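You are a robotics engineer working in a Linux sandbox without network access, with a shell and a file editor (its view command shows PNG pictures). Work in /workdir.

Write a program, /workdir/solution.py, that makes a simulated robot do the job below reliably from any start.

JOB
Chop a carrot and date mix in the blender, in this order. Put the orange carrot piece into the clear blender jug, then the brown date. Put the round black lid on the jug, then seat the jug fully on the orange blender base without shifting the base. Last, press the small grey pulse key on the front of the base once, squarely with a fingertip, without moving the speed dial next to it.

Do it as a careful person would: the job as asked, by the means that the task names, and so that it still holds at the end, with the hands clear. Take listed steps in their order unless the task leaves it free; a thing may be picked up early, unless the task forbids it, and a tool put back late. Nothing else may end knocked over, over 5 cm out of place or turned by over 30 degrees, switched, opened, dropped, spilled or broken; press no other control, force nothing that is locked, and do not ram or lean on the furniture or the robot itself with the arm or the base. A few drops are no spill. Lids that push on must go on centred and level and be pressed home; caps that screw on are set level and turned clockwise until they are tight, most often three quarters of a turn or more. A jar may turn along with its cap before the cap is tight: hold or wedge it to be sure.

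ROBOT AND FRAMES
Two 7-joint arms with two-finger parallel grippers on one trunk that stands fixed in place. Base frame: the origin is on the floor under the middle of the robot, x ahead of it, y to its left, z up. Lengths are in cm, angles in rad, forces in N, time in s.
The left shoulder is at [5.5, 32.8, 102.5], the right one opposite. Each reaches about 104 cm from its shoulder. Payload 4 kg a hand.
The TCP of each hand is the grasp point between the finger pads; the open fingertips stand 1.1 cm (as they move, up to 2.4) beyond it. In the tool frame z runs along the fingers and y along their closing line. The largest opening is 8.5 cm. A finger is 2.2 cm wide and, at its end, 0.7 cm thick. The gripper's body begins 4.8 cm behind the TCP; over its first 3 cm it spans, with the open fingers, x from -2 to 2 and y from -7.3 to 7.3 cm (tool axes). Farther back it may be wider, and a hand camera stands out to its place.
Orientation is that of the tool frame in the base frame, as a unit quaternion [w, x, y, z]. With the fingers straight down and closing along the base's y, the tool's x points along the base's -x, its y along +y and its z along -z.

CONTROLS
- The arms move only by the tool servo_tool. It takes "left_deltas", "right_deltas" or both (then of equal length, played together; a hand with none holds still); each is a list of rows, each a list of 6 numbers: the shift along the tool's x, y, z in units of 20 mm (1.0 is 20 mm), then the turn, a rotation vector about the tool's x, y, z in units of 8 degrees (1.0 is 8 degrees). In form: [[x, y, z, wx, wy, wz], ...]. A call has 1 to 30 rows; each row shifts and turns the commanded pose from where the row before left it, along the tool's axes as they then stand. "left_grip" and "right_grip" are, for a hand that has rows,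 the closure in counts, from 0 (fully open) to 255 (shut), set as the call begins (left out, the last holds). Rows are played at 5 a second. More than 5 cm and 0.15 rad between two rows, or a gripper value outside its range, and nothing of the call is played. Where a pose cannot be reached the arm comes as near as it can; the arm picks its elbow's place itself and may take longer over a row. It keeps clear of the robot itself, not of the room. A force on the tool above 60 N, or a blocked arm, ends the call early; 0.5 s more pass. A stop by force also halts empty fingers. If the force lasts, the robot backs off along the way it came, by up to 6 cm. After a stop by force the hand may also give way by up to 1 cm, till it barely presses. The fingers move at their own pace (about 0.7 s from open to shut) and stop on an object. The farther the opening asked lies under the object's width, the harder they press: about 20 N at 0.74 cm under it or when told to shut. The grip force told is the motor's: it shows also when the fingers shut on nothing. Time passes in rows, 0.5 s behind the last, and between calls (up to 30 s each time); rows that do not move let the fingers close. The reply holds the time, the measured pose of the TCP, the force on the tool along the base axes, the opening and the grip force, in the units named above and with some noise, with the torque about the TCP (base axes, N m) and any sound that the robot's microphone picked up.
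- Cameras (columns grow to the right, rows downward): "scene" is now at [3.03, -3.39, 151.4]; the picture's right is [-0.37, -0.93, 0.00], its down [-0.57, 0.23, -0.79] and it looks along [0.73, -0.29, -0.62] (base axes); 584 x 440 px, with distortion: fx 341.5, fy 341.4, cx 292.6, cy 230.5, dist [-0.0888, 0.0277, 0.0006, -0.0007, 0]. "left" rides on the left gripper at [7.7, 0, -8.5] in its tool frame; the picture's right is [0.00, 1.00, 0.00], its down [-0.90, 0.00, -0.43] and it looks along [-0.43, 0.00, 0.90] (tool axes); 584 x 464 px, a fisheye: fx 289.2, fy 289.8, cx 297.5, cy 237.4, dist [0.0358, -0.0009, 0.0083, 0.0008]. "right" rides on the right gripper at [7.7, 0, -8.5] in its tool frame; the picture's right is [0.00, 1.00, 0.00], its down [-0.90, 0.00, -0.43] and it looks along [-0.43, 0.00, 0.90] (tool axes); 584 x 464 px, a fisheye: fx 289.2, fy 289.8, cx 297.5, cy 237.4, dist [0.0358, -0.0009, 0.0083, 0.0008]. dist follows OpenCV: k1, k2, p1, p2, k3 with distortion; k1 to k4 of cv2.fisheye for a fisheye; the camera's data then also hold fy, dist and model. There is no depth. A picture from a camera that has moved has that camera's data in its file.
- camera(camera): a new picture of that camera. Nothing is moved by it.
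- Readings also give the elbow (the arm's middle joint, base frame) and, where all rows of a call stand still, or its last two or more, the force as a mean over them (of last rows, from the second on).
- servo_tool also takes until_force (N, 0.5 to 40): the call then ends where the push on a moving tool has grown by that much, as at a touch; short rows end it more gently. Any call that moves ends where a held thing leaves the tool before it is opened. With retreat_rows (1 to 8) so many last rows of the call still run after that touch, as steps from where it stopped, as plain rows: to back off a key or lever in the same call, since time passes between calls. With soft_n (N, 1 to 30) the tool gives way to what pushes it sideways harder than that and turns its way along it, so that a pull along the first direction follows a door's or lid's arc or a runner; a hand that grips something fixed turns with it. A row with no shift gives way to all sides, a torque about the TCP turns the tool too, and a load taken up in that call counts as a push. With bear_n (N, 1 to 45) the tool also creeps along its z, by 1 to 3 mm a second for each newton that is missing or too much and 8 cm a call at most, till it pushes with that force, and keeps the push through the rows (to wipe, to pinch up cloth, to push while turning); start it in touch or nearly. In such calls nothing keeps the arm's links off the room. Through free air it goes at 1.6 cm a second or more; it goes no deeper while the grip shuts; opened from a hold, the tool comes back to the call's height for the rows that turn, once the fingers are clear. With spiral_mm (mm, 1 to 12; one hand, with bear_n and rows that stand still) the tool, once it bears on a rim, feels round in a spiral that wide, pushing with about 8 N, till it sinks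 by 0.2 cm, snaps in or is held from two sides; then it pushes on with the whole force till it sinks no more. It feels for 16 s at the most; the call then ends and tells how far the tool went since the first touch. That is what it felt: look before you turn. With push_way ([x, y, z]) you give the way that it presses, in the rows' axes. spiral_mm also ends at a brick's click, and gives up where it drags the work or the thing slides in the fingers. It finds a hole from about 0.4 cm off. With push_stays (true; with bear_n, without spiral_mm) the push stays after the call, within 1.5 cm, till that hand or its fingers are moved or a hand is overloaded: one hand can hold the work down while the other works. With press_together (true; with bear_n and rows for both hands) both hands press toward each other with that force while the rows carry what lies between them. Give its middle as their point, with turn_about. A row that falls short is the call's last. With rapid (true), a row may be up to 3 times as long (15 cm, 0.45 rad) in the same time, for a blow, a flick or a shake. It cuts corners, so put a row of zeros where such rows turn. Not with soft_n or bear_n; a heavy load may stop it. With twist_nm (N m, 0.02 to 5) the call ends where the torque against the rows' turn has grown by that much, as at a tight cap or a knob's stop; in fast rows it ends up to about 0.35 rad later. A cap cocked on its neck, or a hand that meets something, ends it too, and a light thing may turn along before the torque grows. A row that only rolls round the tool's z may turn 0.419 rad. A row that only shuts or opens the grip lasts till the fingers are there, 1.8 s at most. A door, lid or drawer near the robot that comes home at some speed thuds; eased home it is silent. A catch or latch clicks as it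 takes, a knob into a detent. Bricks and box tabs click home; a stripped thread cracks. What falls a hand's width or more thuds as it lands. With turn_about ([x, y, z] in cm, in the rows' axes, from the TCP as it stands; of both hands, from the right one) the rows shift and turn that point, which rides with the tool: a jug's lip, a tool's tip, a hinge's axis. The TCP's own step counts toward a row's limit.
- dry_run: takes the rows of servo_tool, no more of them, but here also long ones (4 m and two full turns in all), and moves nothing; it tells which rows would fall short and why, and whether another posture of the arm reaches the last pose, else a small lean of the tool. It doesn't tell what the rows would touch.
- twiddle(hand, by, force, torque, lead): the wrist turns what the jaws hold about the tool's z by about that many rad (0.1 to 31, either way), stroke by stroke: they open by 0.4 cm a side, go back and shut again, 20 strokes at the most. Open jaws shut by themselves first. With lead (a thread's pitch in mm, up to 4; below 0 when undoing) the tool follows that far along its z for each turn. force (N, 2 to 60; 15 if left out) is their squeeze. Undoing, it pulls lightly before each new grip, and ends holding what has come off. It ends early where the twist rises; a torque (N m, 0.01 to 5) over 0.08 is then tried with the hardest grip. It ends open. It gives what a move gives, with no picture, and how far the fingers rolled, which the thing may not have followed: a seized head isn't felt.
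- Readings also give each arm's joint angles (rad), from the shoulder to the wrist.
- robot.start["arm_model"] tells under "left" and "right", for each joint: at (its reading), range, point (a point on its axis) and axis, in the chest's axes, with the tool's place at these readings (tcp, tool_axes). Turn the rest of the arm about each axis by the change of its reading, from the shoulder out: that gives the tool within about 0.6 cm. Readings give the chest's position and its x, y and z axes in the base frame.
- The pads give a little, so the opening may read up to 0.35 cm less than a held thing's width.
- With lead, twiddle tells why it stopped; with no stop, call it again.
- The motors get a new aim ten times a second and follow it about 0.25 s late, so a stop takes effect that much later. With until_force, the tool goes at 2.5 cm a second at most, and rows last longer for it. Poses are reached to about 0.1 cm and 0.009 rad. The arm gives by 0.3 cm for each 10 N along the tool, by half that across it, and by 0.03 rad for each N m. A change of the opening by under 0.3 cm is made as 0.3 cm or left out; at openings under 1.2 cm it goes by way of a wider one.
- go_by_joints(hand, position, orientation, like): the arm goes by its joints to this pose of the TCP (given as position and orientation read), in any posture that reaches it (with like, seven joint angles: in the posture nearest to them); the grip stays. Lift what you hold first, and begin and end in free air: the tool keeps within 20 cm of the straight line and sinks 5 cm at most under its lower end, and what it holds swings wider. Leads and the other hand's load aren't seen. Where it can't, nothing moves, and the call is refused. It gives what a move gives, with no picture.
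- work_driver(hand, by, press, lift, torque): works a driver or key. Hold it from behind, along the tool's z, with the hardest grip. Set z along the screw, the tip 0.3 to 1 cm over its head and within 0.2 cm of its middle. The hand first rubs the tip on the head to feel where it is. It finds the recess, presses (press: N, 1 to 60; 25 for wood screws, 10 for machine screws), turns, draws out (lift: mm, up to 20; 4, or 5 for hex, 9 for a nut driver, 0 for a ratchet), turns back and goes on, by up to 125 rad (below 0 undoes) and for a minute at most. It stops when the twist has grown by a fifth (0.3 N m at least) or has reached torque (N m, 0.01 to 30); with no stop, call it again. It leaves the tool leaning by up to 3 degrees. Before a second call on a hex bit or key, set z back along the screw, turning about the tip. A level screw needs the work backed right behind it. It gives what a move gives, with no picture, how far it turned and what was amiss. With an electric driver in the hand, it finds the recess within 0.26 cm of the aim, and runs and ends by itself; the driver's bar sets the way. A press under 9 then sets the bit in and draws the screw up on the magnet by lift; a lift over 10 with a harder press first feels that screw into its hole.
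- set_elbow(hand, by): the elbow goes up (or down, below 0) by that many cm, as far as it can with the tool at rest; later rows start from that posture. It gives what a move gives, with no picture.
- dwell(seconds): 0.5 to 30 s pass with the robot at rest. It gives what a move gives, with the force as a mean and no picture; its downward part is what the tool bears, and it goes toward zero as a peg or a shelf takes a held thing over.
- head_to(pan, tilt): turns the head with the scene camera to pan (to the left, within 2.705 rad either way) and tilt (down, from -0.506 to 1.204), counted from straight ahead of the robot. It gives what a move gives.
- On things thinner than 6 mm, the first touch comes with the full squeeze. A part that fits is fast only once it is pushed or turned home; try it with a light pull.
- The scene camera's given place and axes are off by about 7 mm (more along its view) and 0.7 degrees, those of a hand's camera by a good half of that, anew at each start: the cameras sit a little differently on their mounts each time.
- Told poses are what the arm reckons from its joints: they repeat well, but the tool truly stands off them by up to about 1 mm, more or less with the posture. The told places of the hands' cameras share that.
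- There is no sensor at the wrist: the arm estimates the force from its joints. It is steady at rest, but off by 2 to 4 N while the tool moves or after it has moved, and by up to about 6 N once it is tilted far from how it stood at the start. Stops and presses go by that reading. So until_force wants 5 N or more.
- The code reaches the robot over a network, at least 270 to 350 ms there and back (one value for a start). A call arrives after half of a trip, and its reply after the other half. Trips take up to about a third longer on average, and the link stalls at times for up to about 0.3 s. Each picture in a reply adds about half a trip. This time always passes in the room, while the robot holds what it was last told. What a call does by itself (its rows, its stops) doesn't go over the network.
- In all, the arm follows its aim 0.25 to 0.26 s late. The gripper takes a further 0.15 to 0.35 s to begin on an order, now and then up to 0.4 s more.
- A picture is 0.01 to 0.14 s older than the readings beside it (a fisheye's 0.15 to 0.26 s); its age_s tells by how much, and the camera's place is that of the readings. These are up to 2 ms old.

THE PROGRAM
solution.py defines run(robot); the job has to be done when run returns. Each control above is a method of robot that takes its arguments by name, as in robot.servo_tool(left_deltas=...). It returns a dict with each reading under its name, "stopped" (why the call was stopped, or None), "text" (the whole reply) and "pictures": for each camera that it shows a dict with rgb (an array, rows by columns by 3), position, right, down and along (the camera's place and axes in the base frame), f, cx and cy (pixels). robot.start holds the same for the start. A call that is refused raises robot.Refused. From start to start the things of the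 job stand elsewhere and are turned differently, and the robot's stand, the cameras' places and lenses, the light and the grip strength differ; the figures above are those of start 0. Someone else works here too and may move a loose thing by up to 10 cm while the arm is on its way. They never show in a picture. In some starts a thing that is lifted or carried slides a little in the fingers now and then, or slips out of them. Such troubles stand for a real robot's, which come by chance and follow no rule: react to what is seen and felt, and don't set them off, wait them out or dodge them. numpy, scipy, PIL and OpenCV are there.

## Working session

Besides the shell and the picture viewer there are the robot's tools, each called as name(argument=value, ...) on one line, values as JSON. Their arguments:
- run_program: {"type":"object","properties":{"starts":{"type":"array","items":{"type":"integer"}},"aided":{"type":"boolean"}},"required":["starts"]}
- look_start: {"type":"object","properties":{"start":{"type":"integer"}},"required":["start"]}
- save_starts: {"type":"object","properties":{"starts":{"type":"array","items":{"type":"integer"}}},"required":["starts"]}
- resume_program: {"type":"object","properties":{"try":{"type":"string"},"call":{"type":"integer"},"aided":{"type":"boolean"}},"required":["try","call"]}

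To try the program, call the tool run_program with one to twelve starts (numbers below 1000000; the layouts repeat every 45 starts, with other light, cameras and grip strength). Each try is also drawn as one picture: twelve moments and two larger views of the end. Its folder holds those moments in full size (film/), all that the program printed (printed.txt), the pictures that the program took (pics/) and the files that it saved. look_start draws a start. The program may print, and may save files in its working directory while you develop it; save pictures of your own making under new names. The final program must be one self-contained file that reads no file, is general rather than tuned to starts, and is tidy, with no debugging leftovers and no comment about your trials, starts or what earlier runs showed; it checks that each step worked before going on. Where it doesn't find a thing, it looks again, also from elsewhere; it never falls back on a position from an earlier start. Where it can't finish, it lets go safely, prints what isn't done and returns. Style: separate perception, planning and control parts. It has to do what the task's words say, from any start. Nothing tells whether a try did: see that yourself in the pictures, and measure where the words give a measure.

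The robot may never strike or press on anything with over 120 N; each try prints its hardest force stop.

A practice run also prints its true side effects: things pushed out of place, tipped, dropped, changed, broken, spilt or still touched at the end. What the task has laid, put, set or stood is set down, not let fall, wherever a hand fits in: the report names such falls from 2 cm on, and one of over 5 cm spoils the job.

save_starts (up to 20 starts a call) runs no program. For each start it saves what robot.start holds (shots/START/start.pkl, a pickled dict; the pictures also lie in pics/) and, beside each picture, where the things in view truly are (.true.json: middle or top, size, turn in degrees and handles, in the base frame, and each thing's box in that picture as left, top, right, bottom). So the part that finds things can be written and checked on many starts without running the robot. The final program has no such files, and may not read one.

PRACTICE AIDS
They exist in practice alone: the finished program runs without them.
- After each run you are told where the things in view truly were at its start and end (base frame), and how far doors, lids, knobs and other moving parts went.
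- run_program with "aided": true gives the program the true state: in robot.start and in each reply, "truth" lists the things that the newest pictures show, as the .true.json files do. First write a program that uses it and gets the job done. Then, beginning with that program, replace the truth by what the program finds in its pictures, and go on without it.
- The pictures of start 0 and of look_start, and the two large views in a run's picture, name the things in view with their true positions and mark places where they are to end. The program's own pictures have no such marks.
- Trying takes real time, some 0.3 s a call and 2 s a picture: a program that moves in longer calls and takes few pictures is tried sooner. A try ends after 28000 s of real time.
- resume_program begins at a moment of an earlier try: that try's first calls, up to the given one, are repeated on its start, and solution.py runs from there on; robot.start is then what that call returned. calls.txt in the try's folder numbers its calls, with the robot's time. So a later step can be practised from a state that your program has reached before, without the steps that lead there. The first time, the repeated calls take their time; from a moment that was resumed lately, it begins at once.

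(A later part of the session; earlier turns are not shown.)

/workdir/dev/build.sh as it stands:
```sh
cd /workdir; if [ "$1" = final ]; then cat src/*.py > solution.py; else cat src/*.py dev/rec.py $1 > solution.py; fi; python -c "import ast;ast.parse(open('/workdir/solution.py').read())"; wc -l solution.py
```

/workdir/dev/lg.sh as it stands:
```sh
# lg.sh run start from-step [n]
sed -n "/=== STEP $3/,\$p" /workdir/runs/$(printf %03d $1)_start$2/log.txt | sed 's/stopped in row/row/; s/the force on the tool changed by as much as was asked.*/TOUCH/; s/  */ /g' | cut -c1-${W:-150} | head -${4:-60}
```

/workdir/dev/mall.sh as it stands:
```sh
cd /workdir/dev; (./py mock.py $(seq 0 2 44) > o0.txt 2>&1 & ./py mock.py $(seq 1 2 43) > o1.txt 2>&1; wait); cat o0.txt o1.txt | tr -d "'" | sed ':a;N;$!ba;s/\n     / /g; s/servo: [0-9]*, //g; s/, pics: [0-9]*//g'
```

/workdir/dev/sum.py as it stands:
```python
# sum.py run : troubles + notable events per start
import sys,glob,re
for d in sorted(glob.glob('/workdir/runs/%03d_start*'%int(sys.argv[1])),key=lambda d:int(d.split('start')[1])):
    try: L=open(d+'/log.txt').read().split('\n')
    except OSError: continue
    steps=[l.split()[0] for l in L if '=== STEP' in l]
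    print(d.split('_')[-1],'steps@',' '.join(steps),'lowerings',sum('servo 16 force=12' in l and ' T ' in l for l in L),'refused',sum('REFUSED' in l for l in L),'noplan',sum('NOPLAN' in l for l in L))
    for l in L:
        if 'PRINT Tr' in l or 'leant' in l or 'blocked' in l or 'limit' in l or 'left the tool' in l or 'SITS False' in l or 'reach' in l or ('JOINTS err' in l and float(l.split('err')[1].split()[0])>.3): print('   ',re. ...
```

```bash
cd /workdir; sh dev/mall.sh; sh dev/build.sh
```

```text
0 3 Done. lrlrrrr {joints: 10} t 258 cpu 13 gap (3.6, left, 14, date) [1.2, 2.8, 0.5, 0.7, 1.9, 0.2]
2 48 Done. lllllll {joints: 6} t 210 cpu 16 gap (0.9, left, 2, carrot) [1.7, 2.4, 0.4, 1.1, 1.4, 0.1]
4 7 Done. lrrrrrr {joints: 10} t 234 cpu 16 gap (2.0, right, 4, pulse) [2.0, 1.9, 0.7, 1.1, 1.8, 0.2]
6 47 Done. lllllrr {joints: 6} t 230 cpu 15 gap (1.3, left, 2, carrot) [1.3, 0.4, 0.5, 1.2, 1.8, 0.1]
8 6 Done. lrrrrrr {joints: 6} t 228 cpu 14 gap (2.4, right, 14, date) [1.4, 1.9, 0.4, 0.9, 1.6, 0.2]
10 1 Done. lrrrrrr {joints: 7} t 222 cpu 13 gap (2.0, right, 4, pulse) [1.3, 3.1, 0.4, 1.0, 1.9, 0.3]
12 1 Done. lrrrrrr {joints: 2} t 241 cpu 11 gap (3.5, right, 7, stand_back) [1.3, 0.4, 0.3, 0.7, 1.5, 0.2]
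14 6 Done. lrrrrrr {joints: 4} t 218 cpu 12 gap (3.4, right, 2, seat_jug) [1.7, 2.4, 0.5, 0.9, 1.5, 0.2]
16 -6 Done. lrrrrrr {joints: 7} t 244 cpu 15 gap (2.0, right, 4, pulse) [1.6, 0.5, 0.5, 0.8, 1.8, 0.3]
18 2 Done. lrrrrrr {joints: 8} t 247 cpu 14 gap (2.0, right, 4, pulse) [1.3, 1.6, 0.4, 0.6, 1.8, 0.3]
20 6 Done. lrrrrrr {joints: 5} t 222 cpu 13 gap (2.0, right, 4, pulse) [1.5, 1.5, 0.3, 1.4, 1.8, 0.3]
22 0 Done. lrrrrrr {joints: 2} t 242 cpu 10 gap (4.0, right, 7, stand_back) [1.3, 0.3, 0.4, 0.7, 1.5, 0.2]
24 2 Done. lrrrrrr {joints: 5} t 207 cpu 11 gap (2.0, right, 4, pulse) [1.2, 0.8, 0.3, 1.4, 1.4, 0.2]
26 -41 Done. lrrrrrr {joints: 9} t 253 cpu 16 gap (2.5, right, 14, date) [1.3, 1.6, 0.3, 1.0, 1.5, 0.2]
28 -4 Done. lrrrrrr {joints: 7} t 242 cpu 14 gap (2.9, right, 2, seat_jug) [1.3, 1.6, 0.3, 0.7, 1.5, 0.2]
30 1 Done. lrrrrrr {joints: 6} t 215 cpu 11 gap (3.3, right, 13, stand_back) [2.1, 1.7, 0.3, 0.6, 1.9, 0.2]
32 47 Done. lllllrr {joints: 10} t 220 cpu 13 gap (2.1, right, 7, pulse) [1.6, 2.0, 0.4, 1.3, 1.9, 0.1]
34 -5 Done. lrrrrrr {joints: 13} t 263 cpu 14 gap (2.0, right, 4, pulse) [1.3, 1.6, 0.4, 1.0, 1.8, 0.3]
36 49 Done. lllllll {joints: 5} t 203 cpu 11 gap (3.6, left, 7, stand_back) [1.6, 0.7, 0.6, 1.1, 1.8, 0.2]
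38 -3 Done. lrrrrrr {joints: 8} t 252 cpu 14 gap (2.5, right, 2, seat_jug) [1.5, 0.8, 0.6, 0.9, 1.6, 0.2]
40 -3 Done. lrrrrrr {joints: 9} t 254 cpu 13 gap (2.0, right, 4, pulse) [1.3, 0.8, 0.4, 0.9, 1.8, 0.4]
42 -42 Done. lrrrrrr {joints: 8} t 265 cpu 17 gap (1.3, right, 2, carrot) [1.3, 1.9, 0.4, 1.1, 1.6, 0.2]
44 3 Done. lrrrrrr {joints: 5} t 218 cpu 9 gap (2.0, right, 4, pulse) [1.3, 1.6, 3.7, 0.6, 1.5, 0.3]
1 -5 Done. lrrrrrr {joints: 4} t 251 cpu 12 gap (3.8, right, 2, seat_jug) [1.3, 1.0, 0.4, 0.9, 1.5, 0.2]
3 -4 Done. lrrrrrr {joints: 6} t 247 cpu 14 gap (2.0, right, 4, pulse) [1.3, 0.6, 0.3, 1.0, 1.8, 0.2]
5 -1 Done. lrrrrrr {joints: 8} t 256 cpu 16 gap (3.1, right, 2, put_lid_on) [1.5, 1.7, 1.3, 0.8, 1.5, 0.2]
7 2 Done. lrrrrrr {joints: 7} t 234 cpu 16 gap (1.8, right, 14, date) [1.7, 2.1, 0.4, 1.0, 1.8, 0.2]
9 1 Done. lrrrrrr {joints: 9} t 248 cpu 15 gap (2.6, right, 2, carrot) [1.4, 1.6, 0.3, 0.7, 1.3, 0.3]
11 -5 Done. lrrrrrr {joints: 4} t 243 cpu 11 gap (2.0, right, 4, pulse) [1.3, 0.7, 0.4, 0.9, 1.5, 0.3]
13 2 Done. lrrrrrr {joints: 6} t 235 cpu 12 gap (2.0, right, 4, pulse) [1.3, 0.9, 0.3, 0.6, 1.8, 0.2]
15 40 Done. lllllrr {joints: 2} t 218 cpu 22 gap (1.2, left, 14, date) [1.5, 2.4, 0.6, 2.0, 1.6, 0.2]
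17 -3 Done. lrrrrrr {joints: 6} t 255 cpu 13 gap (2.7, right, 2, seat_jug) [1.3, 0.2, 0.3, 0.9, 1.6, 0.2]
19 -2 Done. lrrrrrr {joints: 7} t 251 cpu 19 gap (1.1, right, 14, date) [1.3, 3.5, 0.4, 0.6, 1.6, 0.2]
21 0 Done. lrrrrrr {joints: 6} t 242 cpu 13 gap (2.1, right, 14, date) [1.3, 2.0, 0.3, 0.6, 1.7, 0.2]
23 -3 Done. lrrrrrr {joints: 9} t 253 cpu 13 gap (2.0, right, 4, pulse) [1.3, 0.9, 0.4, 0.9, 1.8, 0.2]
25 4 Done. lrrrrrr {joints: 6} t 216 cpu 12 gap (2.0, right, 4, pulse) [1.2, 1.6, 0.3, 0.9, 1.9, 0.3]
27 42 Done. lllllrr {joints: 1} t 223 cpu 15 gap (1.3, left, 2, carrot) [1.4, 1.3, 0.4, 1.3, 1.5, 0.3]
29 5 Done. lrrrrrr {joints: 8} t 221 cpu 15 gap (2.0, right, 4, pulse) [1.6, 1.1, 0.5, 1.0, 1.9, 0.3]
31 7 Done. lrrrrrr {joints: 6} t 213 cpu 13 gap (1.6, right, 14, date) [1.3, 3.2, 0.6, 0.7, 1.8, 0.2]
33 7 Done. lrrrrrr {joints: 7} t 215 cpu 10 gap (2.0, right, 4, pulse) [1.4, 1.7, 2.9, 0.8, 1.8, 0.1]
35 52 Done. lllllll {joints: 7} t 220 cpu 9 gap (1.3, left, 2, carrot) [1.4, 0.9, 0.4, 1.0, 1.4, 0.1]
37 0 Done. lrrrrrr {joints: 7} t 244 cpu 13 gap (3.2, right, 7, carrot) [1.3, 1.6, 0.3, 0.7, 1.5, 0.2]
39 4 Done. lrrrrrr {joints: 8} t 228 cpu 16 gap (2.0, right, 4, pulse) [2.0, 2.3, 0.4, 0.9, 1.8, 0.2]
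41 -6 Done. lrrrrrr {joints: 9} t 247 cpu 14 gap (2.0, right, 4, pulse) [1.6, 1.8, 0.4, 0.7, 1.9, 0.3]
43 2 Done. lrlrrrr {joints: 5} t 220 cpu 10 gap (2.0, right, 4, pulse) [1.2, 3.0, 0.5, 0.6, 1.8, 0.3]
2146 solution.py
```

run_program(starts=[0,1,6,15,42,44,19,33], aided=true)

```text
start 0: the program ran to its end; ended at 345 s after 129 calls; force stops 0; side effects: none; picture: runs/025_start0/film.png
truly, at the start (base frame, cm): carrot piece middle [54.5, 10.1, 86.3], turned -177.0 degrees; blender jar middle [57.6, -38.1, 97.5], turned 138.0 degrees; date middle [72.9, 16.2, 85.8], turned 74.0 degrees; blender lid middle [58.1, -14.4, 87.5], turned -177.0 degrees; blender jar mouth top [59.2, -36.4, 109.9], turned 138.0 degrees; blender drive top [79.2, -56.4, 101.5], turned -87.0 degrees; blender beater middle [59.2, -36.4, 88.0], turned to -0.0 degrees (shut 0.0, open 360.0); faceted water tumbler middle [64.2, 48.7, 93.8], turned -177.0 degrees; faceted water tumbler middle [73.0, 43.9, 93.8], turned -177.0 degrees; juicer switch middle [72.9, -31.9, 91.5], turned to -0.0 degrees (shut 0.0, open 44.0); faceted water tumbler middle [65.9, 58.5, 93.8], turned -177.0 degrees; 10 litre water bottle middle [29.6, -75.9, 108.0], turned -177.0 degrees; 20 litre water bottle middle [8.0, -65.9, 111.0], turned -177.0 degrees
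truly, at the end (base frame, cm): carrot piece middle [79.1, -58.8, 105.0], turned 86.0 degrees; blender jar middle [77.1, -57.1, 114.0], turned 119.0 degrees; date middle [79.2, -53.7, 104.2], turned 139.0 degrees; blender lid middle [79.2, -56.0, 127.8], turned 172.0 degrees; blender jar mouth top [79.1, -56.0, 126.5], turned 119.0 degrees; blender drive top [79.2, -56.4, 101.5], turned -87.0 degrees; blender pulse key middle [68.9, -60.9, 96.4], slid to -0.0 (shut 0.0, open 0.4); blender speed dial middle [67.9, -54.8, 95.7], turned to 0.0 degrees (shut 0.0, open 100.0); juicer switch middle [72.9, -31.9, 91.5], turned to -0.0 degrees (shut 0.0, open 44.0); centrifugal juicer middle [78.2, -23.1, 102.9], turned -87.0 degrees; blender beater middle [79.1, -56.0, 104.5], turned to 77.7 degrees (shut 0.0, open 360.0); steel table spoon middle [70.9, 1.2, 94.1], turned 3.0 degrees; steel table spoon middle [74.5, 6.4, 94.1], turned -69.0 degrees; centrifugal juicer plug middle [96.7, -12.5, 114.0], turned -87.0 degrees; steel table spoon middle [74.9, -3.6, 94.1], turned 75.0 degrees; blender middle [79.1, -56.4, 93.9], turned -87.0 degrees
truly, parts that move: blender beater turns from 0 (shut) to 360 (open) degrees: -0 at the start, -0 to 82.9 on the way, 77.7 at the end; juicer switch turns from 0 (shut) to 44 (open) degrees: -0 at the start, -0 to -0 on the way, -0 at the end; blender pulse key slides from 0 (shut) to 4 (open) mm: -0 at the start, -0 to 2.5 on the way, -0 at the end; blender speed dial turns from 0 (shut) to 100 (open) degrees: 0 at the start, 0 to 0 on the way, 0 at the end
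Trouble: a finger met something on the way to the lid.
Done.
t 344 real 768 cpu 33 pics 38

start 1: the program ran to its end; ended at 289 s after 118 calls; force stops 0; side effects: none; picture: runs/025_start1/film.png
truly, at the start (base frame, cm): carrot piece middle [61.1, -1.4, 86.3], turned 175.0 degrees; blender jar middle [57.4, -49.5, 97.5], turned 130.0 degrees; date middle [66.8, 8.9, 85.8], turned 158.0 degrees; blender lid middle [60.0, -18.9, 87.5], turned 83.0 degrees; blender pulse key middle [65.3, -73.7, 96.4], slid to -0.0 (shut 0.0, open 0.4); blender speed dial middle [65.2, -67.5, 95.7], turned to 0.0 degrees (shut 0.0, open 100.0); blender beater middle [59.1, -48.1, 88.0], turned to -0.0 degrees (shut 0.0, open 360.0); faceted water tumbler middle [76.2, 35.4, 93.8], turned 175.0 degrees; juicer switch middle [73.4, -45.5, 91.5], turned to -0.0 degrees (shut 0.0, open 44.0)
truly, at the end (base frame, cm): carrot piece middle [62.2, -47.9, 88.5], turned 167.0 degrees; blender jar middle [57.6, -48.9, 97.5], turned 128.0 degrees; date middle [56.9, -47.1, 87.5], turned -17.0 degrees; blender lid middle [59.3, -47.4, 111.3], turned 83.0 degrees; blender jar mouth top [59.4, -47.5, 109.9], turned 128.0 degrees; blender drive top [76.1, -70.7, 101.5], turned -95.0 degrees; blender pulse key middle [65.3, -73.7, 96.4], slid to -0.0 (shut 0.0, open 0.4); blender speed dial middle [65.2, -67.5, 95.7], turned to 0.0 degrees (shut 0.0, open 100.0); blender beater middle [59.4, -47.5, 88.0], turned to -47.0 degrees (shut 0.0, open 360.0); juicer switch middle [73.4, -45.5, 91.5], turned to -0.0 degrees (shut 0.0, open 44.0); 10 litre water bottle middle [24.2, -83.0, 108.0], turned 175.0 degrees; blender middle [76.0, -70.7, 93.9], turned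 -95.0 degrees; small pail middle [67.2, -91.0, 103.0], turned 175.0 degrees; centrifugal juicer middle [79.9, -37.6, 102.9], turned -95.0 degrees; faceted water tumbler middle [76.2, 35.4, 93.8], turned 175.0 degrees; milk powder tin middle [67.2, -91.0, 90.7], turned -135.0 degrees
truly, parts that move: blender pulse key slides from 0 (shut) to 4 (open) mm: -0 at the start, -0 to -0 on the way, -0 at the end; blender speed dial turns from 0 (shut) to 100 (open) degrees: 0 at the start, 0 to 0 on the way, 0 at the end; blender beater turns from 0 (shut) to 360 (open) degrees: -0 at the start, -47 to -0 on the way, -47 at the end; juicer switch turns from 0 (shut) to 44 (open) degrees: -0 at the start, -0 to -0 on the way, -0 at the end
Trouble: the jug was not found.
Trouble: the jug was not found.
Trouble: the jug was not found.
Trouble: the jug was not found.
Not done: seat the jug on the base; press the pulse key; take the hand away.
t 288 real 589 cpu 38 pics 50

start 6: the program ran to its end; ended at 288 s after 109 calls; force stops 0; side effects: none; picture: runs/025_start6/film.png
truly, at the start (base frame, cm): carrot piece middle [32.3, 48.1, 86.3], turned -133.0 degrees; blender jar middle [68.0, 15.5, 97.5], turned -178.0 degrees; date middle [30.4, 54.5, 85.8], turned 67.0 degrees; blender lid middle [51.9, 32.9, 87.5], turned -133.0 degrees; blender jar mouth top [67.9, 17.8, 109.9], turned -178.0 degrees; blender drive top [96.2, 17.2, 101.5], turned -43.0 degrees; blender speed dial middle [87.0, 10.6, 95.7], turned to 0.0 degrees (shut 0.0, open 100.0); 20 litre water bottle middle [51.5, -38.9, 111.0], turned -133.0 degrees; dish liquid bottle middle [35.5, -47.2, 102.9], turned -103.0 degrees; steel table spoon middle [50.3, 53.1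, 94.1], turned 47.0 degrees; steel table spoon middle [49.3, 59.2, 94.1], turned -25.0 degrees; cutlery basket middle [54.0, 57.0, 91.5], turned -133.0 degrees; steel table spoon middle [59.1, 58.0, 94.0], turned -169.0 degrees; steel table spoon middle [54.7, 62.1, 94.0], turned -97.0 degrees; 10 litre water bottle middle [73.9, -31.2, 108.0], turned -133.0 degrees; centrifugal juicer middle [72.5, 40.6, 102.9], turned -43.0 degrees
truly, at the end (base frame, cm): carrot piece middle [94.8, 19.5, 105.8], turned -179.0 degrees; blender jar middle [95.3, 15.0, 114.0], turned 154.0 degrees; date middle [97.9, 14.4, 104.2], turned 154.0 degrees; blender lid middle [96.2, 17.1, 127.8], turned -151.0 degrees; blender jar mouth top [96.3, 17.0, 126.5], turned 154.0 degrees; blender drive top [96.2, 17.2, 101.5], turned -43.0 degrees; blender pulse key middle [91.9, 6.8, 96.4], slid to -0.0 (shut 0.0, open 0.4); blender speed dial middle [87.0, 10.6, 95.7], turned to 0.0 degrees (shut 0.0, open 100.0); blender beater middle [96.3, 17.0, 104.5], turned to 118.0 degrees (shut 0.0, open 360.0); juicer switch middle [74.7, 30.6, 91.5], turned to -0.0 degrees (shut 0.0, open 44.0); 10 litre water bottle middle [73.9, -31.2, 108.0], turned -133.0 degrees; blender middle [96.2, 17.1, 93.9], turned -43.0 degrees; centrifugal juicer middle [72.5, 40.6, 102.9], turned -43.0 degrees; small pail middle [106.7, -2.3, 103.0], turned -133.0 degrees; milk powder tin middle [106.7, -2.3, 90.7], turned -83.0 degrees; steel table spoon middle [56.6, 52.4, 94.1], turned 119.0 degrees
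truly, parts that move: blender speed dial turns from 0 (shut) to 100 (open) degrees: 0 at the start, 0 to 0 on the way, 0 at the end; tin low cupboard door turns from 0 (shut) to 100 (open) degrees: 0 at the start, 0 to 0 on the way, 0 at the end; blender beater turns from 0 (shut) to 360 (open) degrees: -0 at the start, -32.7 to 120.1 on the way, 118 at the end; juicer switch turns from 0 (shut) to 44 (open) degrees: -0 at the start, -0 to -0 on the way, -0 at the end; blender pulse key slides from 0 (shut) to 4 (open) mm: -0 at the start, -0 to 3.4 on the way, -0 at the end
Done.
t 287 real 661 cpu 28 pics 32

start 15: the program ran to its end; ended at 300 s after 112 calls; force stops 0; side effects: none; picture: runs/025_start15/film.png
truly, at the start (base frame, cm): carrot piece middle [37.7, 43.7, 86.3], turned -140.0 degrees; blender jar middle [69.5, 7.4, 97.5], turned 175.0 degrees; date middle [51.7, 39.6, 85.8], turned -104.0 degrees; blender lid middle [55.4, 26.4, 87.5], turned -140.0 degrees; blender jar mouth top [69.7, 9.7, 109.9], turned 175.0 degrees; blender drive top [97.8, 6.0, 101.5], turned -50.0 degrees; blender pulse key middle [92.4, -3.9, 96.4], slid to -0.0 (shut 0.0, open 0.4); blender speed dial middle [87.9, 0.4, 95.7], turned to 0.0 degrees (shut 0.0, open 100.0); 20 litre water bottle middle [47.2, -44.9, 111.0], turned -140.0 degrees; steel table spoon middle [56.1, 46.7, 94.1], turned 40.0 degrees; 10 litre water bottle middle [70.3, -39.7, 108.0], turned -140.0 degrees; steel table spoon middle [55.7, 52.9, 94.1], turned -32.0 degrees; steel table spoon middle [62.2, 45.3, 94.1], turned 112.0 degrees; dish liquid bottle middle [30.3, -51.4, 102.9], turned -110.0 degrees; cutlery basket middle [60.2, 50.2, 91.5], turned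 -140.0 degrees; steel table spoon middle [65.3, 50.6, 94.0], turned -176.0 degrees
truly, at the end (base frame, cm): carrot piece middle [99.8, 4.0, 105.6], turned -100.0 degrees; blender jar middle [96.0, 4.0, 114.0], turned 140.0 degrees; date middle [101.3, 6.1, 104.1], turned -83.0 degrees; blender lid middle [97.6, 5.8, 127.9], turned 178.0 degrees; blender jar mouth top [97.5, 5.7, 126.5], turned 140.0 degrees; blender drive top [97.8, 6.0, 101.5], turned -50.0 degrees; blender pulse key middle [92.4, -3.9, 96.4], slid to -0.0 (shut 0.0, open 0.4); blender speed dial middle [87.9, 0.4, 95.7], turned to 0.0 degrees (shut 0.0, open 100.0); juicer switch middle [77.9, 21.7, 91.5], turned to -0.0 degrees (shut 0.0, open 44.0); centrifugal juicer middle [76.7, 31.8, 102.9], turned -50.0 degrees; blender beater middle [97.5, 5.7, 104.5], turned to 6962.5 degrees (shut 0.0, open 360.0); blender middle [97.7, 5.9, 93.9], turned -50.0 degrees; steel table spoon middle [62.2, 45.3, 94.1], turned 112.0 degrees; steel table spoon middle [56.1, 46.7, 94.1], turned 40.0 degrees
truly, parts that move: blender pulse key slides from 0 (shut) to 4 (open) mm: -0 at the start, -0 to 2.9 on the way, -0 at the end; blender speed dial turns from 0 (shut) to 100 (open) degrees: 0 at the start, 0 to 0 on the way, 0 at the end; tin low cupboard door turns from 0 (shut) to 100 (open) degrees: 0 at the start, 0 to 0 on the way, 0 at the end; juicer switch turns from 0 (shut) to 44 (open) degrees: -0 at the start, -0 to -0 on the way, -0 at the end; blender beater turns from 0 (shut) to 360 (open) degrees: -0 at the start, -25.5 to 6962.5 on the way, 6962.5 at the end
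Trouble: the lid slipped out of the fingers.
Done.
t 299 real 707 cpu 40 pics 34

start 42: the program ran to its end; ended at 299 s after 111 calls; force stops 0; side effects: none; picture: runs/025_start42/film.png
truly, at the start (base frame, cm): carrot piece middle [52.6, -35.8, 86.3], turned 138.0 degrees; blender jar middle [21.1, -72.4, 97.5], turned 93.0 degrees; date middle [48.6, -48.8, 85.8], turned -93.0 degrees; blender lid middle [36.5, -54.6, 87.5], turned 144.0 degrees; blender drive top [23.6, -100.5, 101.5], turned -132.0 degrees; blender speed dial middle [16.7, -91.5, 95.7], turned to 0.0 degrees (shut 0.0, open 100.0); steel table spoon middle [64.2, -52.4, 94.1], turned -114.0 degrees; steel table spoon middle [57.6, -59.9, 94.1], turned 30.0 degrees; cutlery basket middle [62.1, -57.2, 91.5], turned 138.0 degrees; steel table spoon middle [63.2, -62.3, 94.0], turned 102.0 degrees
truly, at the end (base frame, cm): carrot piece middle [22.7, -97.7, 105.8], turned -180.0 degrees; blender jar middle [21.3, -99.4, 114.0], turned 62.0 degrees; date middle [19.7, -98.7, 104.6], turned -110.0 degrees; blender lid middle [23.4, -100.5, 127.8], turned 117.0 degrees; blender pulse key middle [13.1, -96.6, 96.4], slid to -0.0 (shut 0.0, open 0.4); blender speed dial middle [16.7, -91.5, 95.7], turned to 0.0 degrees (shut 0.0, open 100.0); blender middle [23.5, -100.5, 93.9], turned -132.0 degrees; 10 litre water bottle middle [-25.5, -79.7, 108.0], turned 138.0 degrees; juicer switch middle [36.3, -78.6, 91.5], turned to -0.0 degrees (shut 0.0, open 44.0); small pail middle [4.4, -111.6, 103.0], turned 138.0 degrees
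truly, parts that move: blender speed dial turns from 0 (shut) to 100 (open) degrees: 0 at the start, 0 to 0 on the way, 0 at the end; juicer switch turns from 0 (shut) to 44 (open) degrees: -0 at the start, -0 to -0 on the way, -0 at the end; blender beater turns from 0 (shut) to 360 (open) degrees: -0 at the start, -0 to 1245.6 on the way, 1236.6 at the end; blender pulse key slides from 0 (shut) to 4 (open) mm: -0 at the start, -0 to 3 on the way, -0 at the end; tin low cupboard door turns from 0 (shut) to 100 (open) degrees: 0 at the start, 0 to 0 on the way, 0 at the end
Done.
t 298 real 694 cpu 26 pics 31

start 44: the program ran to its end; ended at 265 s after 99 calls; force stops 0; side effects: none; picture: runs/025_start44/film.png
truly, at the start (base frame, cm): carrot piece middle [62.3, 9.5, 86.3], turned -177.0 degrees; blender jar middle [65.5, -38.7, 97.5], turned 138.0 degrees; date middle [70.4, 4.8, 85.8], turned 176.0 degrees; blender lid middle [65.9, -15.0, 87.5], turned -177.0 degrees; blender jar mouth top [67.0, -37.0, 109.9], turned 138.0 degrees; blender drive top [87.0, -57.0, 101.5], turned -87.0 degrees; blender speed dial middle [75.8, -55.4, 95.7], turned to 0.0 degrees (shut 0.0, open 100.0); blender beater middle [67.0, -37.0, 88.0], turned to -0.0 degrees (shut 0.0, open 360.0); 20 litre water bottle middle [15.9, -66.5, 111.0], turned -177.0 degrees; faceted water tumbler middle [72.0, 48.1, 93.8], turned -177.0 degrees; 10 litre water bottle middle [37.4, -76.5, 108.0], turned -177.0 degrees
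truly, at the end (base frame, cm): carrot piece middle [89.2, -55.3, 105.0], turned -151.0 degrees; blender jar middle [85.5, -58.6, 114.0], turned 144.0 degrees; date middle [84.7, -53.6, 104.1], turned -161.0 degrees; blender lid middle [86.9, -56.6, 127.9], turned 172.0 degrees; blender drive top [87.0, -57.0, 101.5], turned -87.0 degrees; blender pulse key middle [76.7, -61.5, 96.4], slid to -0.0 (shut 0.0, open 0.4); blender speed dial middle [75.8, -55.4, 95.7], turned to 0.0 degrees (shut 0.0, open 100.0); centrifugal juicer middle [86.1, -23.7, 102.9], turned -87.0 degrees; juicer switch middle [80.8, -32.4, 91.5], turned to -0.0 degrees (shut 0.0, open 44.0); blender beater middle [86.8, -56.8, 104.5], turned to 902.3 degrees (shut 0.0, open 360.0); centrifugal juicer plug middle [104.6, -13.1, 114.0], turned -87.0 degrees; steel table spoon middle [82.8, -4.2, 94.1], turned 75.0 degrees; blender middle [86.9, -57.0, 93.9], turned -87.0 degrees; steel table spoon middle [78.8, 0.6, 94.1], turned 3.0 degrees; faceted water tumbler middle [72.0, 48.1, 93.8], turned -177.0 degrees; steel table spoon middle [88.5, -1.9, 94.0], turned 147.0 degrees
truly, parts that move: blender speed dial turns from 0 (shut) to 100 (open) degrees: 0 at the start, 0 to 0 on the way, 0 at the end; blender beater turns from 0 (shut) to 360 (open) degrees: -0 at the start, -0 to 937.3 on the way, 902.3 at the end; juicer switch turns from 0 (shut) to 44 (open) degrees: -0 at the start, -0 to -0 on the way, -0 at the end; blender pulse key slides from 0 (shut) to 4 (open) mm: -0 at the start, -0 to 2.4 on the way, -0 at the end
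Done.
t 264 real 611 cpu 22 pics 28

start 19: the program ran to its end; ended at 464 s after 165 calls; force stops 0; side effects: none; picture: runs/025_start19/film.png
truly, at the start (base frame, cm): carrot piece middle [56.9, 5.7, 86.3], turned 178.0 degrees; blender jar middle [55.7, -42.6, 97.5], turned 133.0 degrees; date middle [67.3, 1.3, 85.8], turned 38.0 degrees; blender lid middle [56.3, -16.9, 87.5], turned 92.0 degrees; blender jar mouth top [57.4, -41.1, 109.9], turned 133.0 degrees; blender pulse key middle [64.9, -66.4, 96.4], slid to -0.0 (shut 0.0, open 0.4); blender speed dial middle [64.5, -60.2, 95.7], turned to 0.0 degrees (shut 0.0, open 100.0); blender beater middle [57.4, -41.1, 88.0], turned to -0.0 degrees (shut 0.0, open 360.0); juicer switch middle [71.5, -37.8, 91.5], turned to -0.0 degrees (shut 0.0, open 44.0); centrifugal juicer middle [77.5, -29.6, 102.9], turned -92.0 degrees; steel table spoon middle [76.0, -9.8, 94.1], turned 70.0 degrees; faceted water tumbler middle [69.9, 43.2, 93.8], turned 178.0 degrees; steel table spoon middle [72.5, -4.6, 94.1], turned -2.0 degrees; blender middle [75.4, -62.8, 93.9], turned -92.0 degrees; faceted water tumbler middle [72.5, 52.8, 93.8], turned 178.0 degrees; steel table spoon middle [81.9, -8.1, 94.0], turned 142.0 degrees
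truly, at the end (base frame, cm): carrot piece middle [63.3, -47.4, 88.5], turned 97.0 degrees; blender jar middle [61.3, -46.4, 97.5], turned 134.0 degrees; date middle [67.3, 1.3, 85.8], turned 38.0 degrees; blender lid middle [56.3, -16.9, 87.5], turned 92.0 degrees; blender jar mouth top [62.9, -44.9, 109.9], turned 134.0 degrees; blender drive top [75.5, -62.8, 101.5], turned -92.0 degrees; blender pulse key middle [64.9, -66.4, 96.4], slid to -0.0 (shut 0.0, open 0.4); blender speed dial middle [64.5, -60.2, 95.7], turned to 0.0 degrees (shut 0.0, open 100.0); steel table spoon middle [72.5, -4.6, 94.1], turned -2.0 degrees; steel table spoon middle [76.4, 0.2, 94.1], turned -74.0 degrees; cutlery basket middle [77.8, -4.9, 91.5], turned 178.0 degrees; steel table spoon middle [76.0, -9.8, 94.1], turned 70.0 degrees; steel table spoon middle [82.1, -2.0, 94.0], turned -146.0 degrees; steel table spoon middle [81.9, -8.1, 94.0], turned 142.0 degrees; centrifugal juicer middle [77.5, -29.6, 102.9], turned -92.0 degrees; centrifugal juicer cord middle [93.9, -21.9, 93.5]
truly, parts that move: blender pulse key slides from 0 (shut) to 4 (open) mm: -0 at the start, -0 to -0 on the way, -0 at the end; blender speed dial turns from 0 (shut) to 100 (open) degrees: 0 at the start, 0 to 0 on the way, 0 at the end; blender beater turns from 0 (shut) to 360 (open) degrees: -0 at the start, -0 to 36.4 on the way, 36.4 at the end; juicer switch turns from 0 (shut) to 44 (open) degrees: -0 at the start, -0 to -0 on the way, -0 at the end; tin low cupboard door turns from 0 (shut) to 100 (open) degrees: 0 at the start, 0 to 0 on the way, 0 at the end
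Trouble: the date was not found.
Trouble: the date was not found.
Trouble: the date was not found.
Trouble: the date was not found.
Trouble: the date was not found.
Not done: put the date into the jug; put the lid on; seat the jug on the base; press the pulse key; take the hand away.
t 463 real 885 cpu 137 pics 80

start 33: the program ran to its end; ended at 267 s after 102 calls; force stops 0; side effects: none; picture: runs/025_start33/film.png
truly, at the start (base frame, cm): carrot piece middle [61.1, 12.8, 86.3], turned -173.0 degrees; blender jar middle [67.5, -35.1, 97.5], turned 142.0 degrees; date middle [67.5, 9.1, 85.8], turned 10.0 degrees; blender lid middle [66.3, -11.4, 87.5], turned -173.0 degrees; blender jar mouth top [68.9, -33.3, 109.9], turned 142.0 degrees; blender drive top [90.2, -51.9, 101.5], turned -83.0 degrees; blender pulse key middle [80.2, -57.1, 96.4], slid to -0.0 (shut 0.0, open 0.4); blender speed dial middle [78.9, -51.0, 95.7], turned to 0.0 degrees (shut 0.0, open 100.0); 20 litre water bottle middle [19.8, -66.2, 111.0], turned -173.0 degrees; blender beater middle [68.9, -33.3, 88.0], turned to -0.0 degrees (shut 0.0, open 360.0); faceted water tumbler middle [68.2, 51.9, 93.8], turned -173.0 degrees; 10 litre water bottle middle [42.0, -74.7, 108.0], turned -173.0 degrees
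truly, at the end (base frame, cm): carrot piece middle [91.3, -54.6, 106.1], turned 113.0 degrees; blender jar middle [88.8, -53.8, 114.0], turned 145.0 degrees; date middle [90.7, -48.3, 104.2], turned 0.0 degrees; blender lid middle [90.2, -51.8, 127.8], turned -170.0 degrees; blender jar mouth top [90.1, -52.0, 126.5], turned 145.0 degrees; blender drive top [90.2, -51.9, 101.5], turned -83.0 degrees; blender pulse key middle [80.2, -57.1, 96.4], slid to -0.0 (shut 0.0, open 0.4); blender speed dial middle [78.9, -51.0, 95.7], turned to 0.0 degrees (shut 0.0, open 100.0); juicer switch middle [82.3, -27.8, 91.5], turned to -0.0 degrees (shut 0.0, open 44.0); blender beater middle [90.1, -52.0, 104.5], turned to 7713.4 degrees (shut 0.0, open 360.0); centrifugal juicer middle [87.0, -18.8, 102.9], turned -83.0 degrees; blender middle [90.1, -51.9, 93.9], turned -83.0 degrees; faceted water tumbler middle [68.2, 51.9, 93.8], turned -173.0 degrees; steel table spoon middle [82.4, 0.5, 94.1], turned 79.0 degrees; small pail middle [85.6, -73.6, 103.0], turned -173.0 degrees; 10 litre water bottle middle [42.0, -74.7, 108.0], turned -173.0 degrees
truly, parts that move: blender pulse key slides from 0 (shut) to 4 (open) mm: -0 at the start, -0 to 2.3 on the way, -0 at the end; blender speed dial turns from 0 (shut) to 100 (open) degrees: 0 at the start, 0 to 0 on the way, 0 at the end; blender beater turns from 0 (shut) to 360 (open) degrees: -0 at the start, -33.1 to 7713.4 on the way, 7713.4 at the end; juicer switch turns from 0 (shut) to 44 (open) degrees: -0 at the start, -0 to -0 on the way, -0 at the end
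Done.
t 266 real 585 cpu 23 pics 27
```

```bash
cd /workdir; python dev/sum.py 25; for k in 0 6 15 42 44 33; do grep -h "click" runs/025_start$k/log.txt | cut -c1-170; done;  W=150 sh dev/lg.sh 25 33 pulse 40; W=150 sh dev/lg.sh 25 1 seat_jug 60
```

```text
start0 steps@ 0 16 54 112 178 294 335 lowerings 1 refused 0 noplan 0
     129 PRINT Trouble: a finger met something on the way to the lid.
start1 steps@ 0 11 53 102 151 lowerings 0 refused 0 noplan 0
     181 PRINT Trouble: the jug was not found.
     217 PRINT Trouble: the jug was not found.
     253 PRINT Trouble: the jug was not found.
     288 PRINT Trouble: the jug was not found.
start6 steps@ 0 6 47 94 138 241 282 lowerings 1 refused 0 noplan 0
start15 steps@ 0 5 44 95 164 261 292 lowerings 1 refused 0 noplan 0
     112 L servo 5 [-18.9 43. 10.5] F [-0.4 -0.3 -2.5] w 4.8 !! stopped in row 5 (left hand): the held thing left the tool; the commanded pose is now the measured one
     116 PRINT Trouble: the lid slipped out of the fingers.
start19 steps@ 0 5 56 lowerings 0 refused 0 noplan 0
     176 PRINT Trouble: the date was not found.
     244 PRINT Trouble: the date was not found.
     340 PRINT Trouble: the date was not found.
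     383 PRINT Trouble: the date was not found.
     463 PRINT Trouble: the date was not found.
start33 steps@ 0 6 43 86 137 220 259 lowerings 1 refused 0 noplan 0
start42 steps@ 0 13 53 90 141 255 293 lowerings 1 refused 0 noplan 0
start44 steps@ 0 7 44 85 136 222 256 lowerings 1 refused 0 noplan 0
     215 SITS False [ 2.17 -1.24 -0.2 ] tilt 0.6 [('blender lid', [86.9, -56.7, 127.8], 0), ('blender drive', [87.0, -57.0, 101.5], None)]
  331    R servo 3  [-13.1  -3.4  11.4] F [-1.7 -5.1  1.6] w 0.0 !! heard: click
  278    R servo 3  [-12.9  -3.5  11.4] F [-2.4 -4.7 -1.3] w 0.0 !! heard: click
  288    R servo 3  [-13.   -3.5  11.7] F [-2.4  0.6 -0.6] w 0.0 !! heard: click
  288    R servo 3  [-13.   -3.5  11.6] F [0.5 4.4 2. ] w 0.0 !! heard: click
  252    R servo 3  [-13.2  -3.4  11.6] F [-5.   2.  -0.2] w 0.0 !! heard: click
  255    R servo 3  [-13.   -3.5  11.6] F [-0.9 -2.6 -1.6] w 0.0 !! heard: click
 220 === STEP pulse
 225 R servo 7 _grip=255 [-18.2 13.1 42.9] F [-0.4 -1.9 -0.8] w 0.0
 225 plan R cost 1.88 (1.06) lead None route 2 yaw -13 pitch 0 [-0.47 0.94 0.13 2.03 0.43 -1.45 1.4 ]
 232 R JOINTS err 0.02 q [-0.36 0.45 -0.09 2.02 0.36 -0.85 1.78] [-16. 9.6 28.5] F [ 1.4 -3.5 -1.5] w 0.0
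 235 R JOINTS err 0.01 q [-0.47 0.94 0.13 2.03 0.43 -1.45 1.4 ] [-20.3 -3.4 11.4] F [ 0.9 -3.1 -2. ] w 0.0
 235 plan R cost 1.20 (1.06) lead 3 route None yaw -13 pitch 0 [-0.46 0.94 0.14 2.03 0.43 -1.46 1.39]
 238 R servo 4 [-20.2 -3.5 11.5] F [ 1.6 -2.9 -1.6] w 0.0
 238 PIC 25 right eye [-27.4 5.9 11.9]
 238 see 25 r base s0.99 n97 at [ 0.2 -0.2 0.1] yaw 6 tilt 0.0
 238 see 25 r jug s0.50 n175 err [ 0.51 -0.16 0.27] -0deg tilt 1.3/0
 242 R servo 11 [-15.8 -3.4 11.6] F [ 0.4 -3.2 -1.2] w 0.0
 242 PIC 26 right eye [-22.8 5.9 11.9]
 242 see 26 r base s0.96 n97 at [-0.1 -0. 0.1] yaw 5 tilt 0.0
 242 see 26 r jug s0.50 n120 nohandle err [ 0.48 -0.05 0.31] -0deg tilt 1.1/0
 245 R servo 9 [-13.7 -3.5 11.5] F [-0.3 -3.3 -2.6] w 0.0
 247 R servo 3 [-13.7 -3.5 11.6] F [ 0. -3.3 -2.8] w 0.0
 248 R servo 3 [-13.5 -3.5 11.5] F [ 0.6 -3.3 -1.5] w 0.0
 250 R servo 3 [-13.4 -3.5 11.6] F [ 1.7 -3. -2. ] w 0.0
 251 R servo 3 [-13.4 -3.5 11.5] F [ 1.3 -3.2 -1.4] w 0.0
 252 R servo 3 [-13.2 -3.5 11.6] F [-1.2 -2.3 -1.7] w 0.0
 254 R servo 3 [-13.2 -3.5 11.6] F [-1.3 -1.2 -1.8] w 0.0
 255 R servo 3 [-13. -3.5 11.6] F [-0.9 -2.6 -1.6] w 0.0 !! heard: click
 258 R servo 7 [-14.1 -3.5 11.6] F [ 0.5 -3.2 -1.9] w 0.0
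 259 R servo 5 [-20.1 -3.8 11.6] F [ 1.1 -3.1 -1.7] w 0.0
 259 === STEP stand_back
 259 plan R cost 0.12 (0.00) lead 1 route None yaw -35 pitch 16 [-0.12 0.33 -0.55 2.03 -1.23 -1.03 0.88]
 264 R servo 16 [-24.3 17.6 28.1] F [ 1.1 -2.7 -1.3] w 0.0
 267 R servo 7 _grip=0 [-24.2 17.5 28.1] F [ 2.4 -2.9 -0.6] w 8.53
 267 PRINT Done.
 267 PRINT t 266 real 585 cpu 23 pics 27
 151 === STEP seat_jug
 151 plan R cost 0.41 (0.35) lead 3 route None yaw 5 pitch 39 [-0.94 0.5 -0.14 1.39 -0.85 0.78 1.32]
 156 R servo 15 [-13.2 -1.1 25.2] F [ 1.5 -0.1 -1.1] w 8.51
 156 PIC 22 right eye [-14.7 -1.1 35.9]
 156 see 22 r base s0.59 n155 err [-0.12 0.02 -0.11] -0deg
 161 R servo 7 _grip=135 [-13.1 -1.2 25.2] F [ 1.5 -0.1 -0.9] w 4.05
 161 plan R cost 0.37 (0.22) lead 3 route None yaw 44 pitch 54 [-1.05 0.36 -0.19 1.45 -0.56 1.37 1.69]
 164 R servo 10 [-30.2 10.4 24.6] F [ 0.7 -2.4 0.1] w 4.05
 164 PIC 23 right eye [-29.3 11.6 35.4]
 164 see 23 r base s0.89 n131 err [-0.1 -0. -0.1] -0deg
 164 see 23 r jug none
 164 PIC 24 scene eye [-79.4 58.9 66.6]
 164 see 24 s base s0.79 n167 err [ 0.44 -0.34 -0.54] -1deg
 164 see 24 s jug s0.75 n187 err [ 0.2 -0.25 -0.21] 1deg
 164 plan R cost 0.22 (0.22) lead 1 route None yaw 44 pitch 54 [-1.05 0.36 -0.19 1.45 -0.56 1.37 1.69]
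 168 R servo 2 [-30.3 10.3 24.5] F [ 0.8 -1.4 -0.1] w 4.05
 168 PIC 25 right eye [-29.3 11.5 35.3]
 168 see 25 r base s0.88 n132 err [-0.06 -0.03 -0.14] -0deg
 168 see 25 r jug none
 168 plan R cost 0.04 (0.00) lead 1 route None yaw 35 pitch 66 [-0.77 0.28 -0.18 1.21 -0.33 1.48 1.13]
 171 R servo 5 [-26.8 16.1 32.7] F [ 0.9 -0.7 -0.5] w 4.05
 174 R servo 7 _grip=0 [-26.8 16. 32.7] F [ 0.9 -0.7 -0.4] w 8.51
 174 PIC 26 right eye [-23.9 18.2 43. ]
 174 see 26 r base s0.75 n171 err [-0.2 0.03 0.02] 0deg
 174 see 26 r jug none
 174 PIC 27 scene eye [-79.4 58.9 66.6]
 174 see 27 s base s0.78 n146 err [ 0.38 -0.32 -0.5 ] -1deg
 174 see 27 s jug s0.77 n184 err [ 0.18 -0.24 -0.22] 1deg
 179 R servo 7 _grip=135 [-26.8 16. 32.7] F [ 0.9 -0.7 -0.5] w 4.08
 179 plan R cost 0.27 (0.22) lead 1 route None yaw 44 pitch 54 [-1.05 0.36 -0.18 1.45 -0.56 1.37 1.69]
 181 R servo 5 [-30.2 10.3 24.6] F [ 1. -0.1 -1.1] w 4.05
 181 PIC 28 right eye [-29.3 11.5 35.4]
 181 see 28 r base s0.83 n131 err [-0.09 -0.01 -0.09] -0deg
 181 see 28 r jug none
 181 PRINT Trouble: the jug was not found.
 181 plan R cost 0.16 (0.07) lead 3 route None yaw -54 pitch 50 [-0.28 0.68 -0.1 0.79 0.58 1.23 2.24]
 187 R servo 20 [-5. 7.1 29.8] F [ 1.2 0.5 -0.5] w 4.05
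 190 R servo 7 _grip=0 [-5. 7.1 29.7] F [ 1.6 0.3 -0.8] w 8.51
 190 PIC 29 right eye [-11.3 15.8 31.3]
 190 see 29 r base s0.77 n90 err [-0.07 0.04 -0.11] -2deg
 194 R servo 7 _grip=135 [-5.2 7. 29.7] F [ 1.6 0.4 -0.8] w 4.01
 194 plan R cost 0.31 (0.22) lead 3 route None yaw 46 pitch 54 [-1.06 0.36 -0.2 1.45 -0.56 1.37 1.69]
 199 R servo 20 [-30.5 9.8 24.6] F [ 0.7 -0.4 -1. ] w 4.01
 199 PIC 30 right eye [-29.5 10.9 35.4]
 199 see 30 r base s0.87 n130 err [-0.12 -0. -0.08] -0deg
 199 see 30 r jug none
 199 PIC 31 scene eye [-80.5 57.4 66.6]
 199 see 31 s base s0.79 n167 err [ 0.44 -0.33 -0.56] -1deg
 199 see 31 s jug s0.76 n187 err [ 0.21 -0.26 -0.23] 1deg
 199 plan R cost 0.22 (0.22) lead 1 route None yaw 46 pitch 54 [-1.06 0.36 -0.19 1.45 -0.56 1.37 1.69]
 204 R servo 2 [-30.5 9.8 24.5] F [ 0.2 -0.5 -0.4] w 4.01
 204 PIC 32 right eye [-29.6 11. 35.3]
 204 see 32 r base s0.86 n132 err [-0.09 -0.01 -0.11] -0deg
 204 see 32 r jug none
 204 plan R cost 0.04 (0.00) lead 1 route None yaw 36 pitch 66 [-0.77 0.28 -0.18 1.21 -0.33 1.48 1.13]
 206 R servo 5 [-27.2 15.5 32.8] F [ 0.5 -1.3 -1.6] w 4.01
 210 R servo 7 _grip=0 [-27.2 15.5 32.8] F [ 0.5 -0.4 -1.3] w 8.47
 210 PIC 33 right eye [-24.4 17.7 43. ]
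 210 see 33 r base s0.73 n171 err [-0.18 0.03 -0.04] -0deg
 210 see 33 r jug none
```

```bash
cd /workdir; grep -h " date\|PRINT\|STEP" runs/025_start19/log.txt | cut -c1-100 | head -40; W=150 sh dev/lg.sh 25 19 date 40 | grep -v "see .* \(lid\|base\|jug\)"
```

```text
    0 === STEP survey
    0       see 1 r date s1.29 n110 err [ 0.1   0.04 -0.  ] -1deg
    0       see 0 s date s1.01 n120 err [ 0.03 -2.16 -0.  ] -15deg
    5 === STEP carrot
   15       see 3 r date s1.34 n134 err [ 0.   -0.07 -0.  ] -5deg
   32       see 4 r date s1.40 n101 err [ 0.15  0.14 -0.  ] -0deg
   35       see 5 r date s1.33 n122 err [ 0.09  0.13 -0.  ] 0deg
   56 === STEP date
   81       see 9 r date none
   88       see 11 r date none
   88       see 12 s date none
   94       see 13 r date none
   94       see 14 s date none
  100       see 15 r date none
  100       see 16 s date none
  105       see 18 s date none
  114       see 20 s date none
  125       see 21 r date none
  130       see 23 r date none
  135       see 25 r date none
  135       see 26 s date s1.08 n116 err [ 0.28 -0.19 -0.  ] -11deg
  156       see 27 r date none
  163       see 28 r date s1.43 n129 err [ 0.08 -0.08 -0.  ] -4deg
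  176       see 29 r date none
  176 PRINT Trouble: the date was not found.
  184       see 30 r date none
  184       see 31 s date s1.24 n127 err [ 0.24 -0.22 -0.  ] -15deg
  194       see 32 r date none
  204       see 33 r date none
  204       see 34 s date none
  207       see 35 r date none
  207       see 36 s date none
  212       see 37 r date none
  212       see 38 s date none
  218       see 39 r date s1.51 n116 err [-0.15 -0.21 -0.  ] 1deg
  244       see 40 r date none
  244 PRINT Trouble: the date was not found.
  252       see 41 r date none
  259       see 43 r date none
  259       see 44 s date none
 56 === STEP date
 64 R servo 7 _grip=119 [-26.5 24.7 31.8] F [ 0.6 0.1 -0.6] w 4.52
 64 plan R cost 3.39 (0.97) lead None route 2 yaw 10 pitch 66 [ 0.6 0.67 -0.02 1.3 0.26 0.81 2.54]
 73 R JOINTS err 0.03 q [0.64 0.37 0.01 1.5 0.19 0.88 1.28] [-22.9 59.1 19.2] F [ 0.8 -1.3 -1.6] w 4.52
 78 R JOINTS err 0.05 q [ 0.6 0.67 -0.02 1.3 0.26 0.81 2.54] [-14.1 63. 10. ] F [-0.2 -0.1 -0.6] w 4.52
 78 plan R cost 2.72 (0.97) lead 1 route None yaw 10 pitch 66 [ 0.57 0.67 -0.06 1.29 0.31 0.82 2.51]
 81 R servo 2 [-14.1 63. 10.2] F [ 0.6 -0.7 -1.3] w 4.52
 81 PIC 9 right eye [-24.6 61.5 14.6]
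 81 see 9 r date none
 81 PIC 10 scene eye [-74.7 56.7 66.3]
 81 plan R cost 0.14 (0.09) lead 1 route None yaw 1 pitch 76 [ 0.6 0.71 -0.07 0.73 0.2 1.5 2.5 ]
 85 R servo 6 [-17. 63.6 23.7] F [ 0.4 -1.3 -1.2] w 4.52
 88 R servo 7 _grip=0 [-17. 63.5 23.6] F [ 0.5 -1.3 -1.2] w 8.53
 88 PIC 11 right eye [-26.7 63.7 29.7]
 88 see 11 r date none
 88 PIC 12 scene eye [-74.7 56.7 66.3]
 88 see 12 s date none
 88 plan R cost 0.07 (0.00) lead 1 route None yaw 91 pitch 66 [ 0.22 0.74 -0.03 0.67 -0.38 1.63 1.29]
 94 R servo 15 [-13.7 55.4 25.7] F [ 0.8 1.4 -0.1] w 8.53
 94 PIC 13 right eye [-13.3 59.3 36.4]
 94 see 13 r date none
 94 PIC 14 scene eye [-74.7 56.7 66.3]
 94 see 14 s date none
 94 plan R cost 0.12 (0.09) lead 1 route None yaw 91 pitch 47 [ 0.33 0.87 -0.17 0.72 -0.55 1.27 1.24]
 100 R servo 8 [-13.5 74.1 21.5] F [-0.1 1.7 -0.2] w 8.53
 100 PIC 15 right eye [-13. 74.4 33. ]
 100 see 15 r date none
 100 PIC 16 scene eye [-74.7 56.7 66.3]
 100 see 16 s date none
 100 plan R cost 0.15 (0.09) lead 1 route None yaw -58 pitch 76 [0.39 0.54 0.11 0.94 0.18 1.61 1.81]
 105 R servo 13 [-17.5 40.5 26.8] F [-0.6 -0.5 -1.4] w 8.53
 105 PIC 17 right eye [-22.2 49. 32.9]
```

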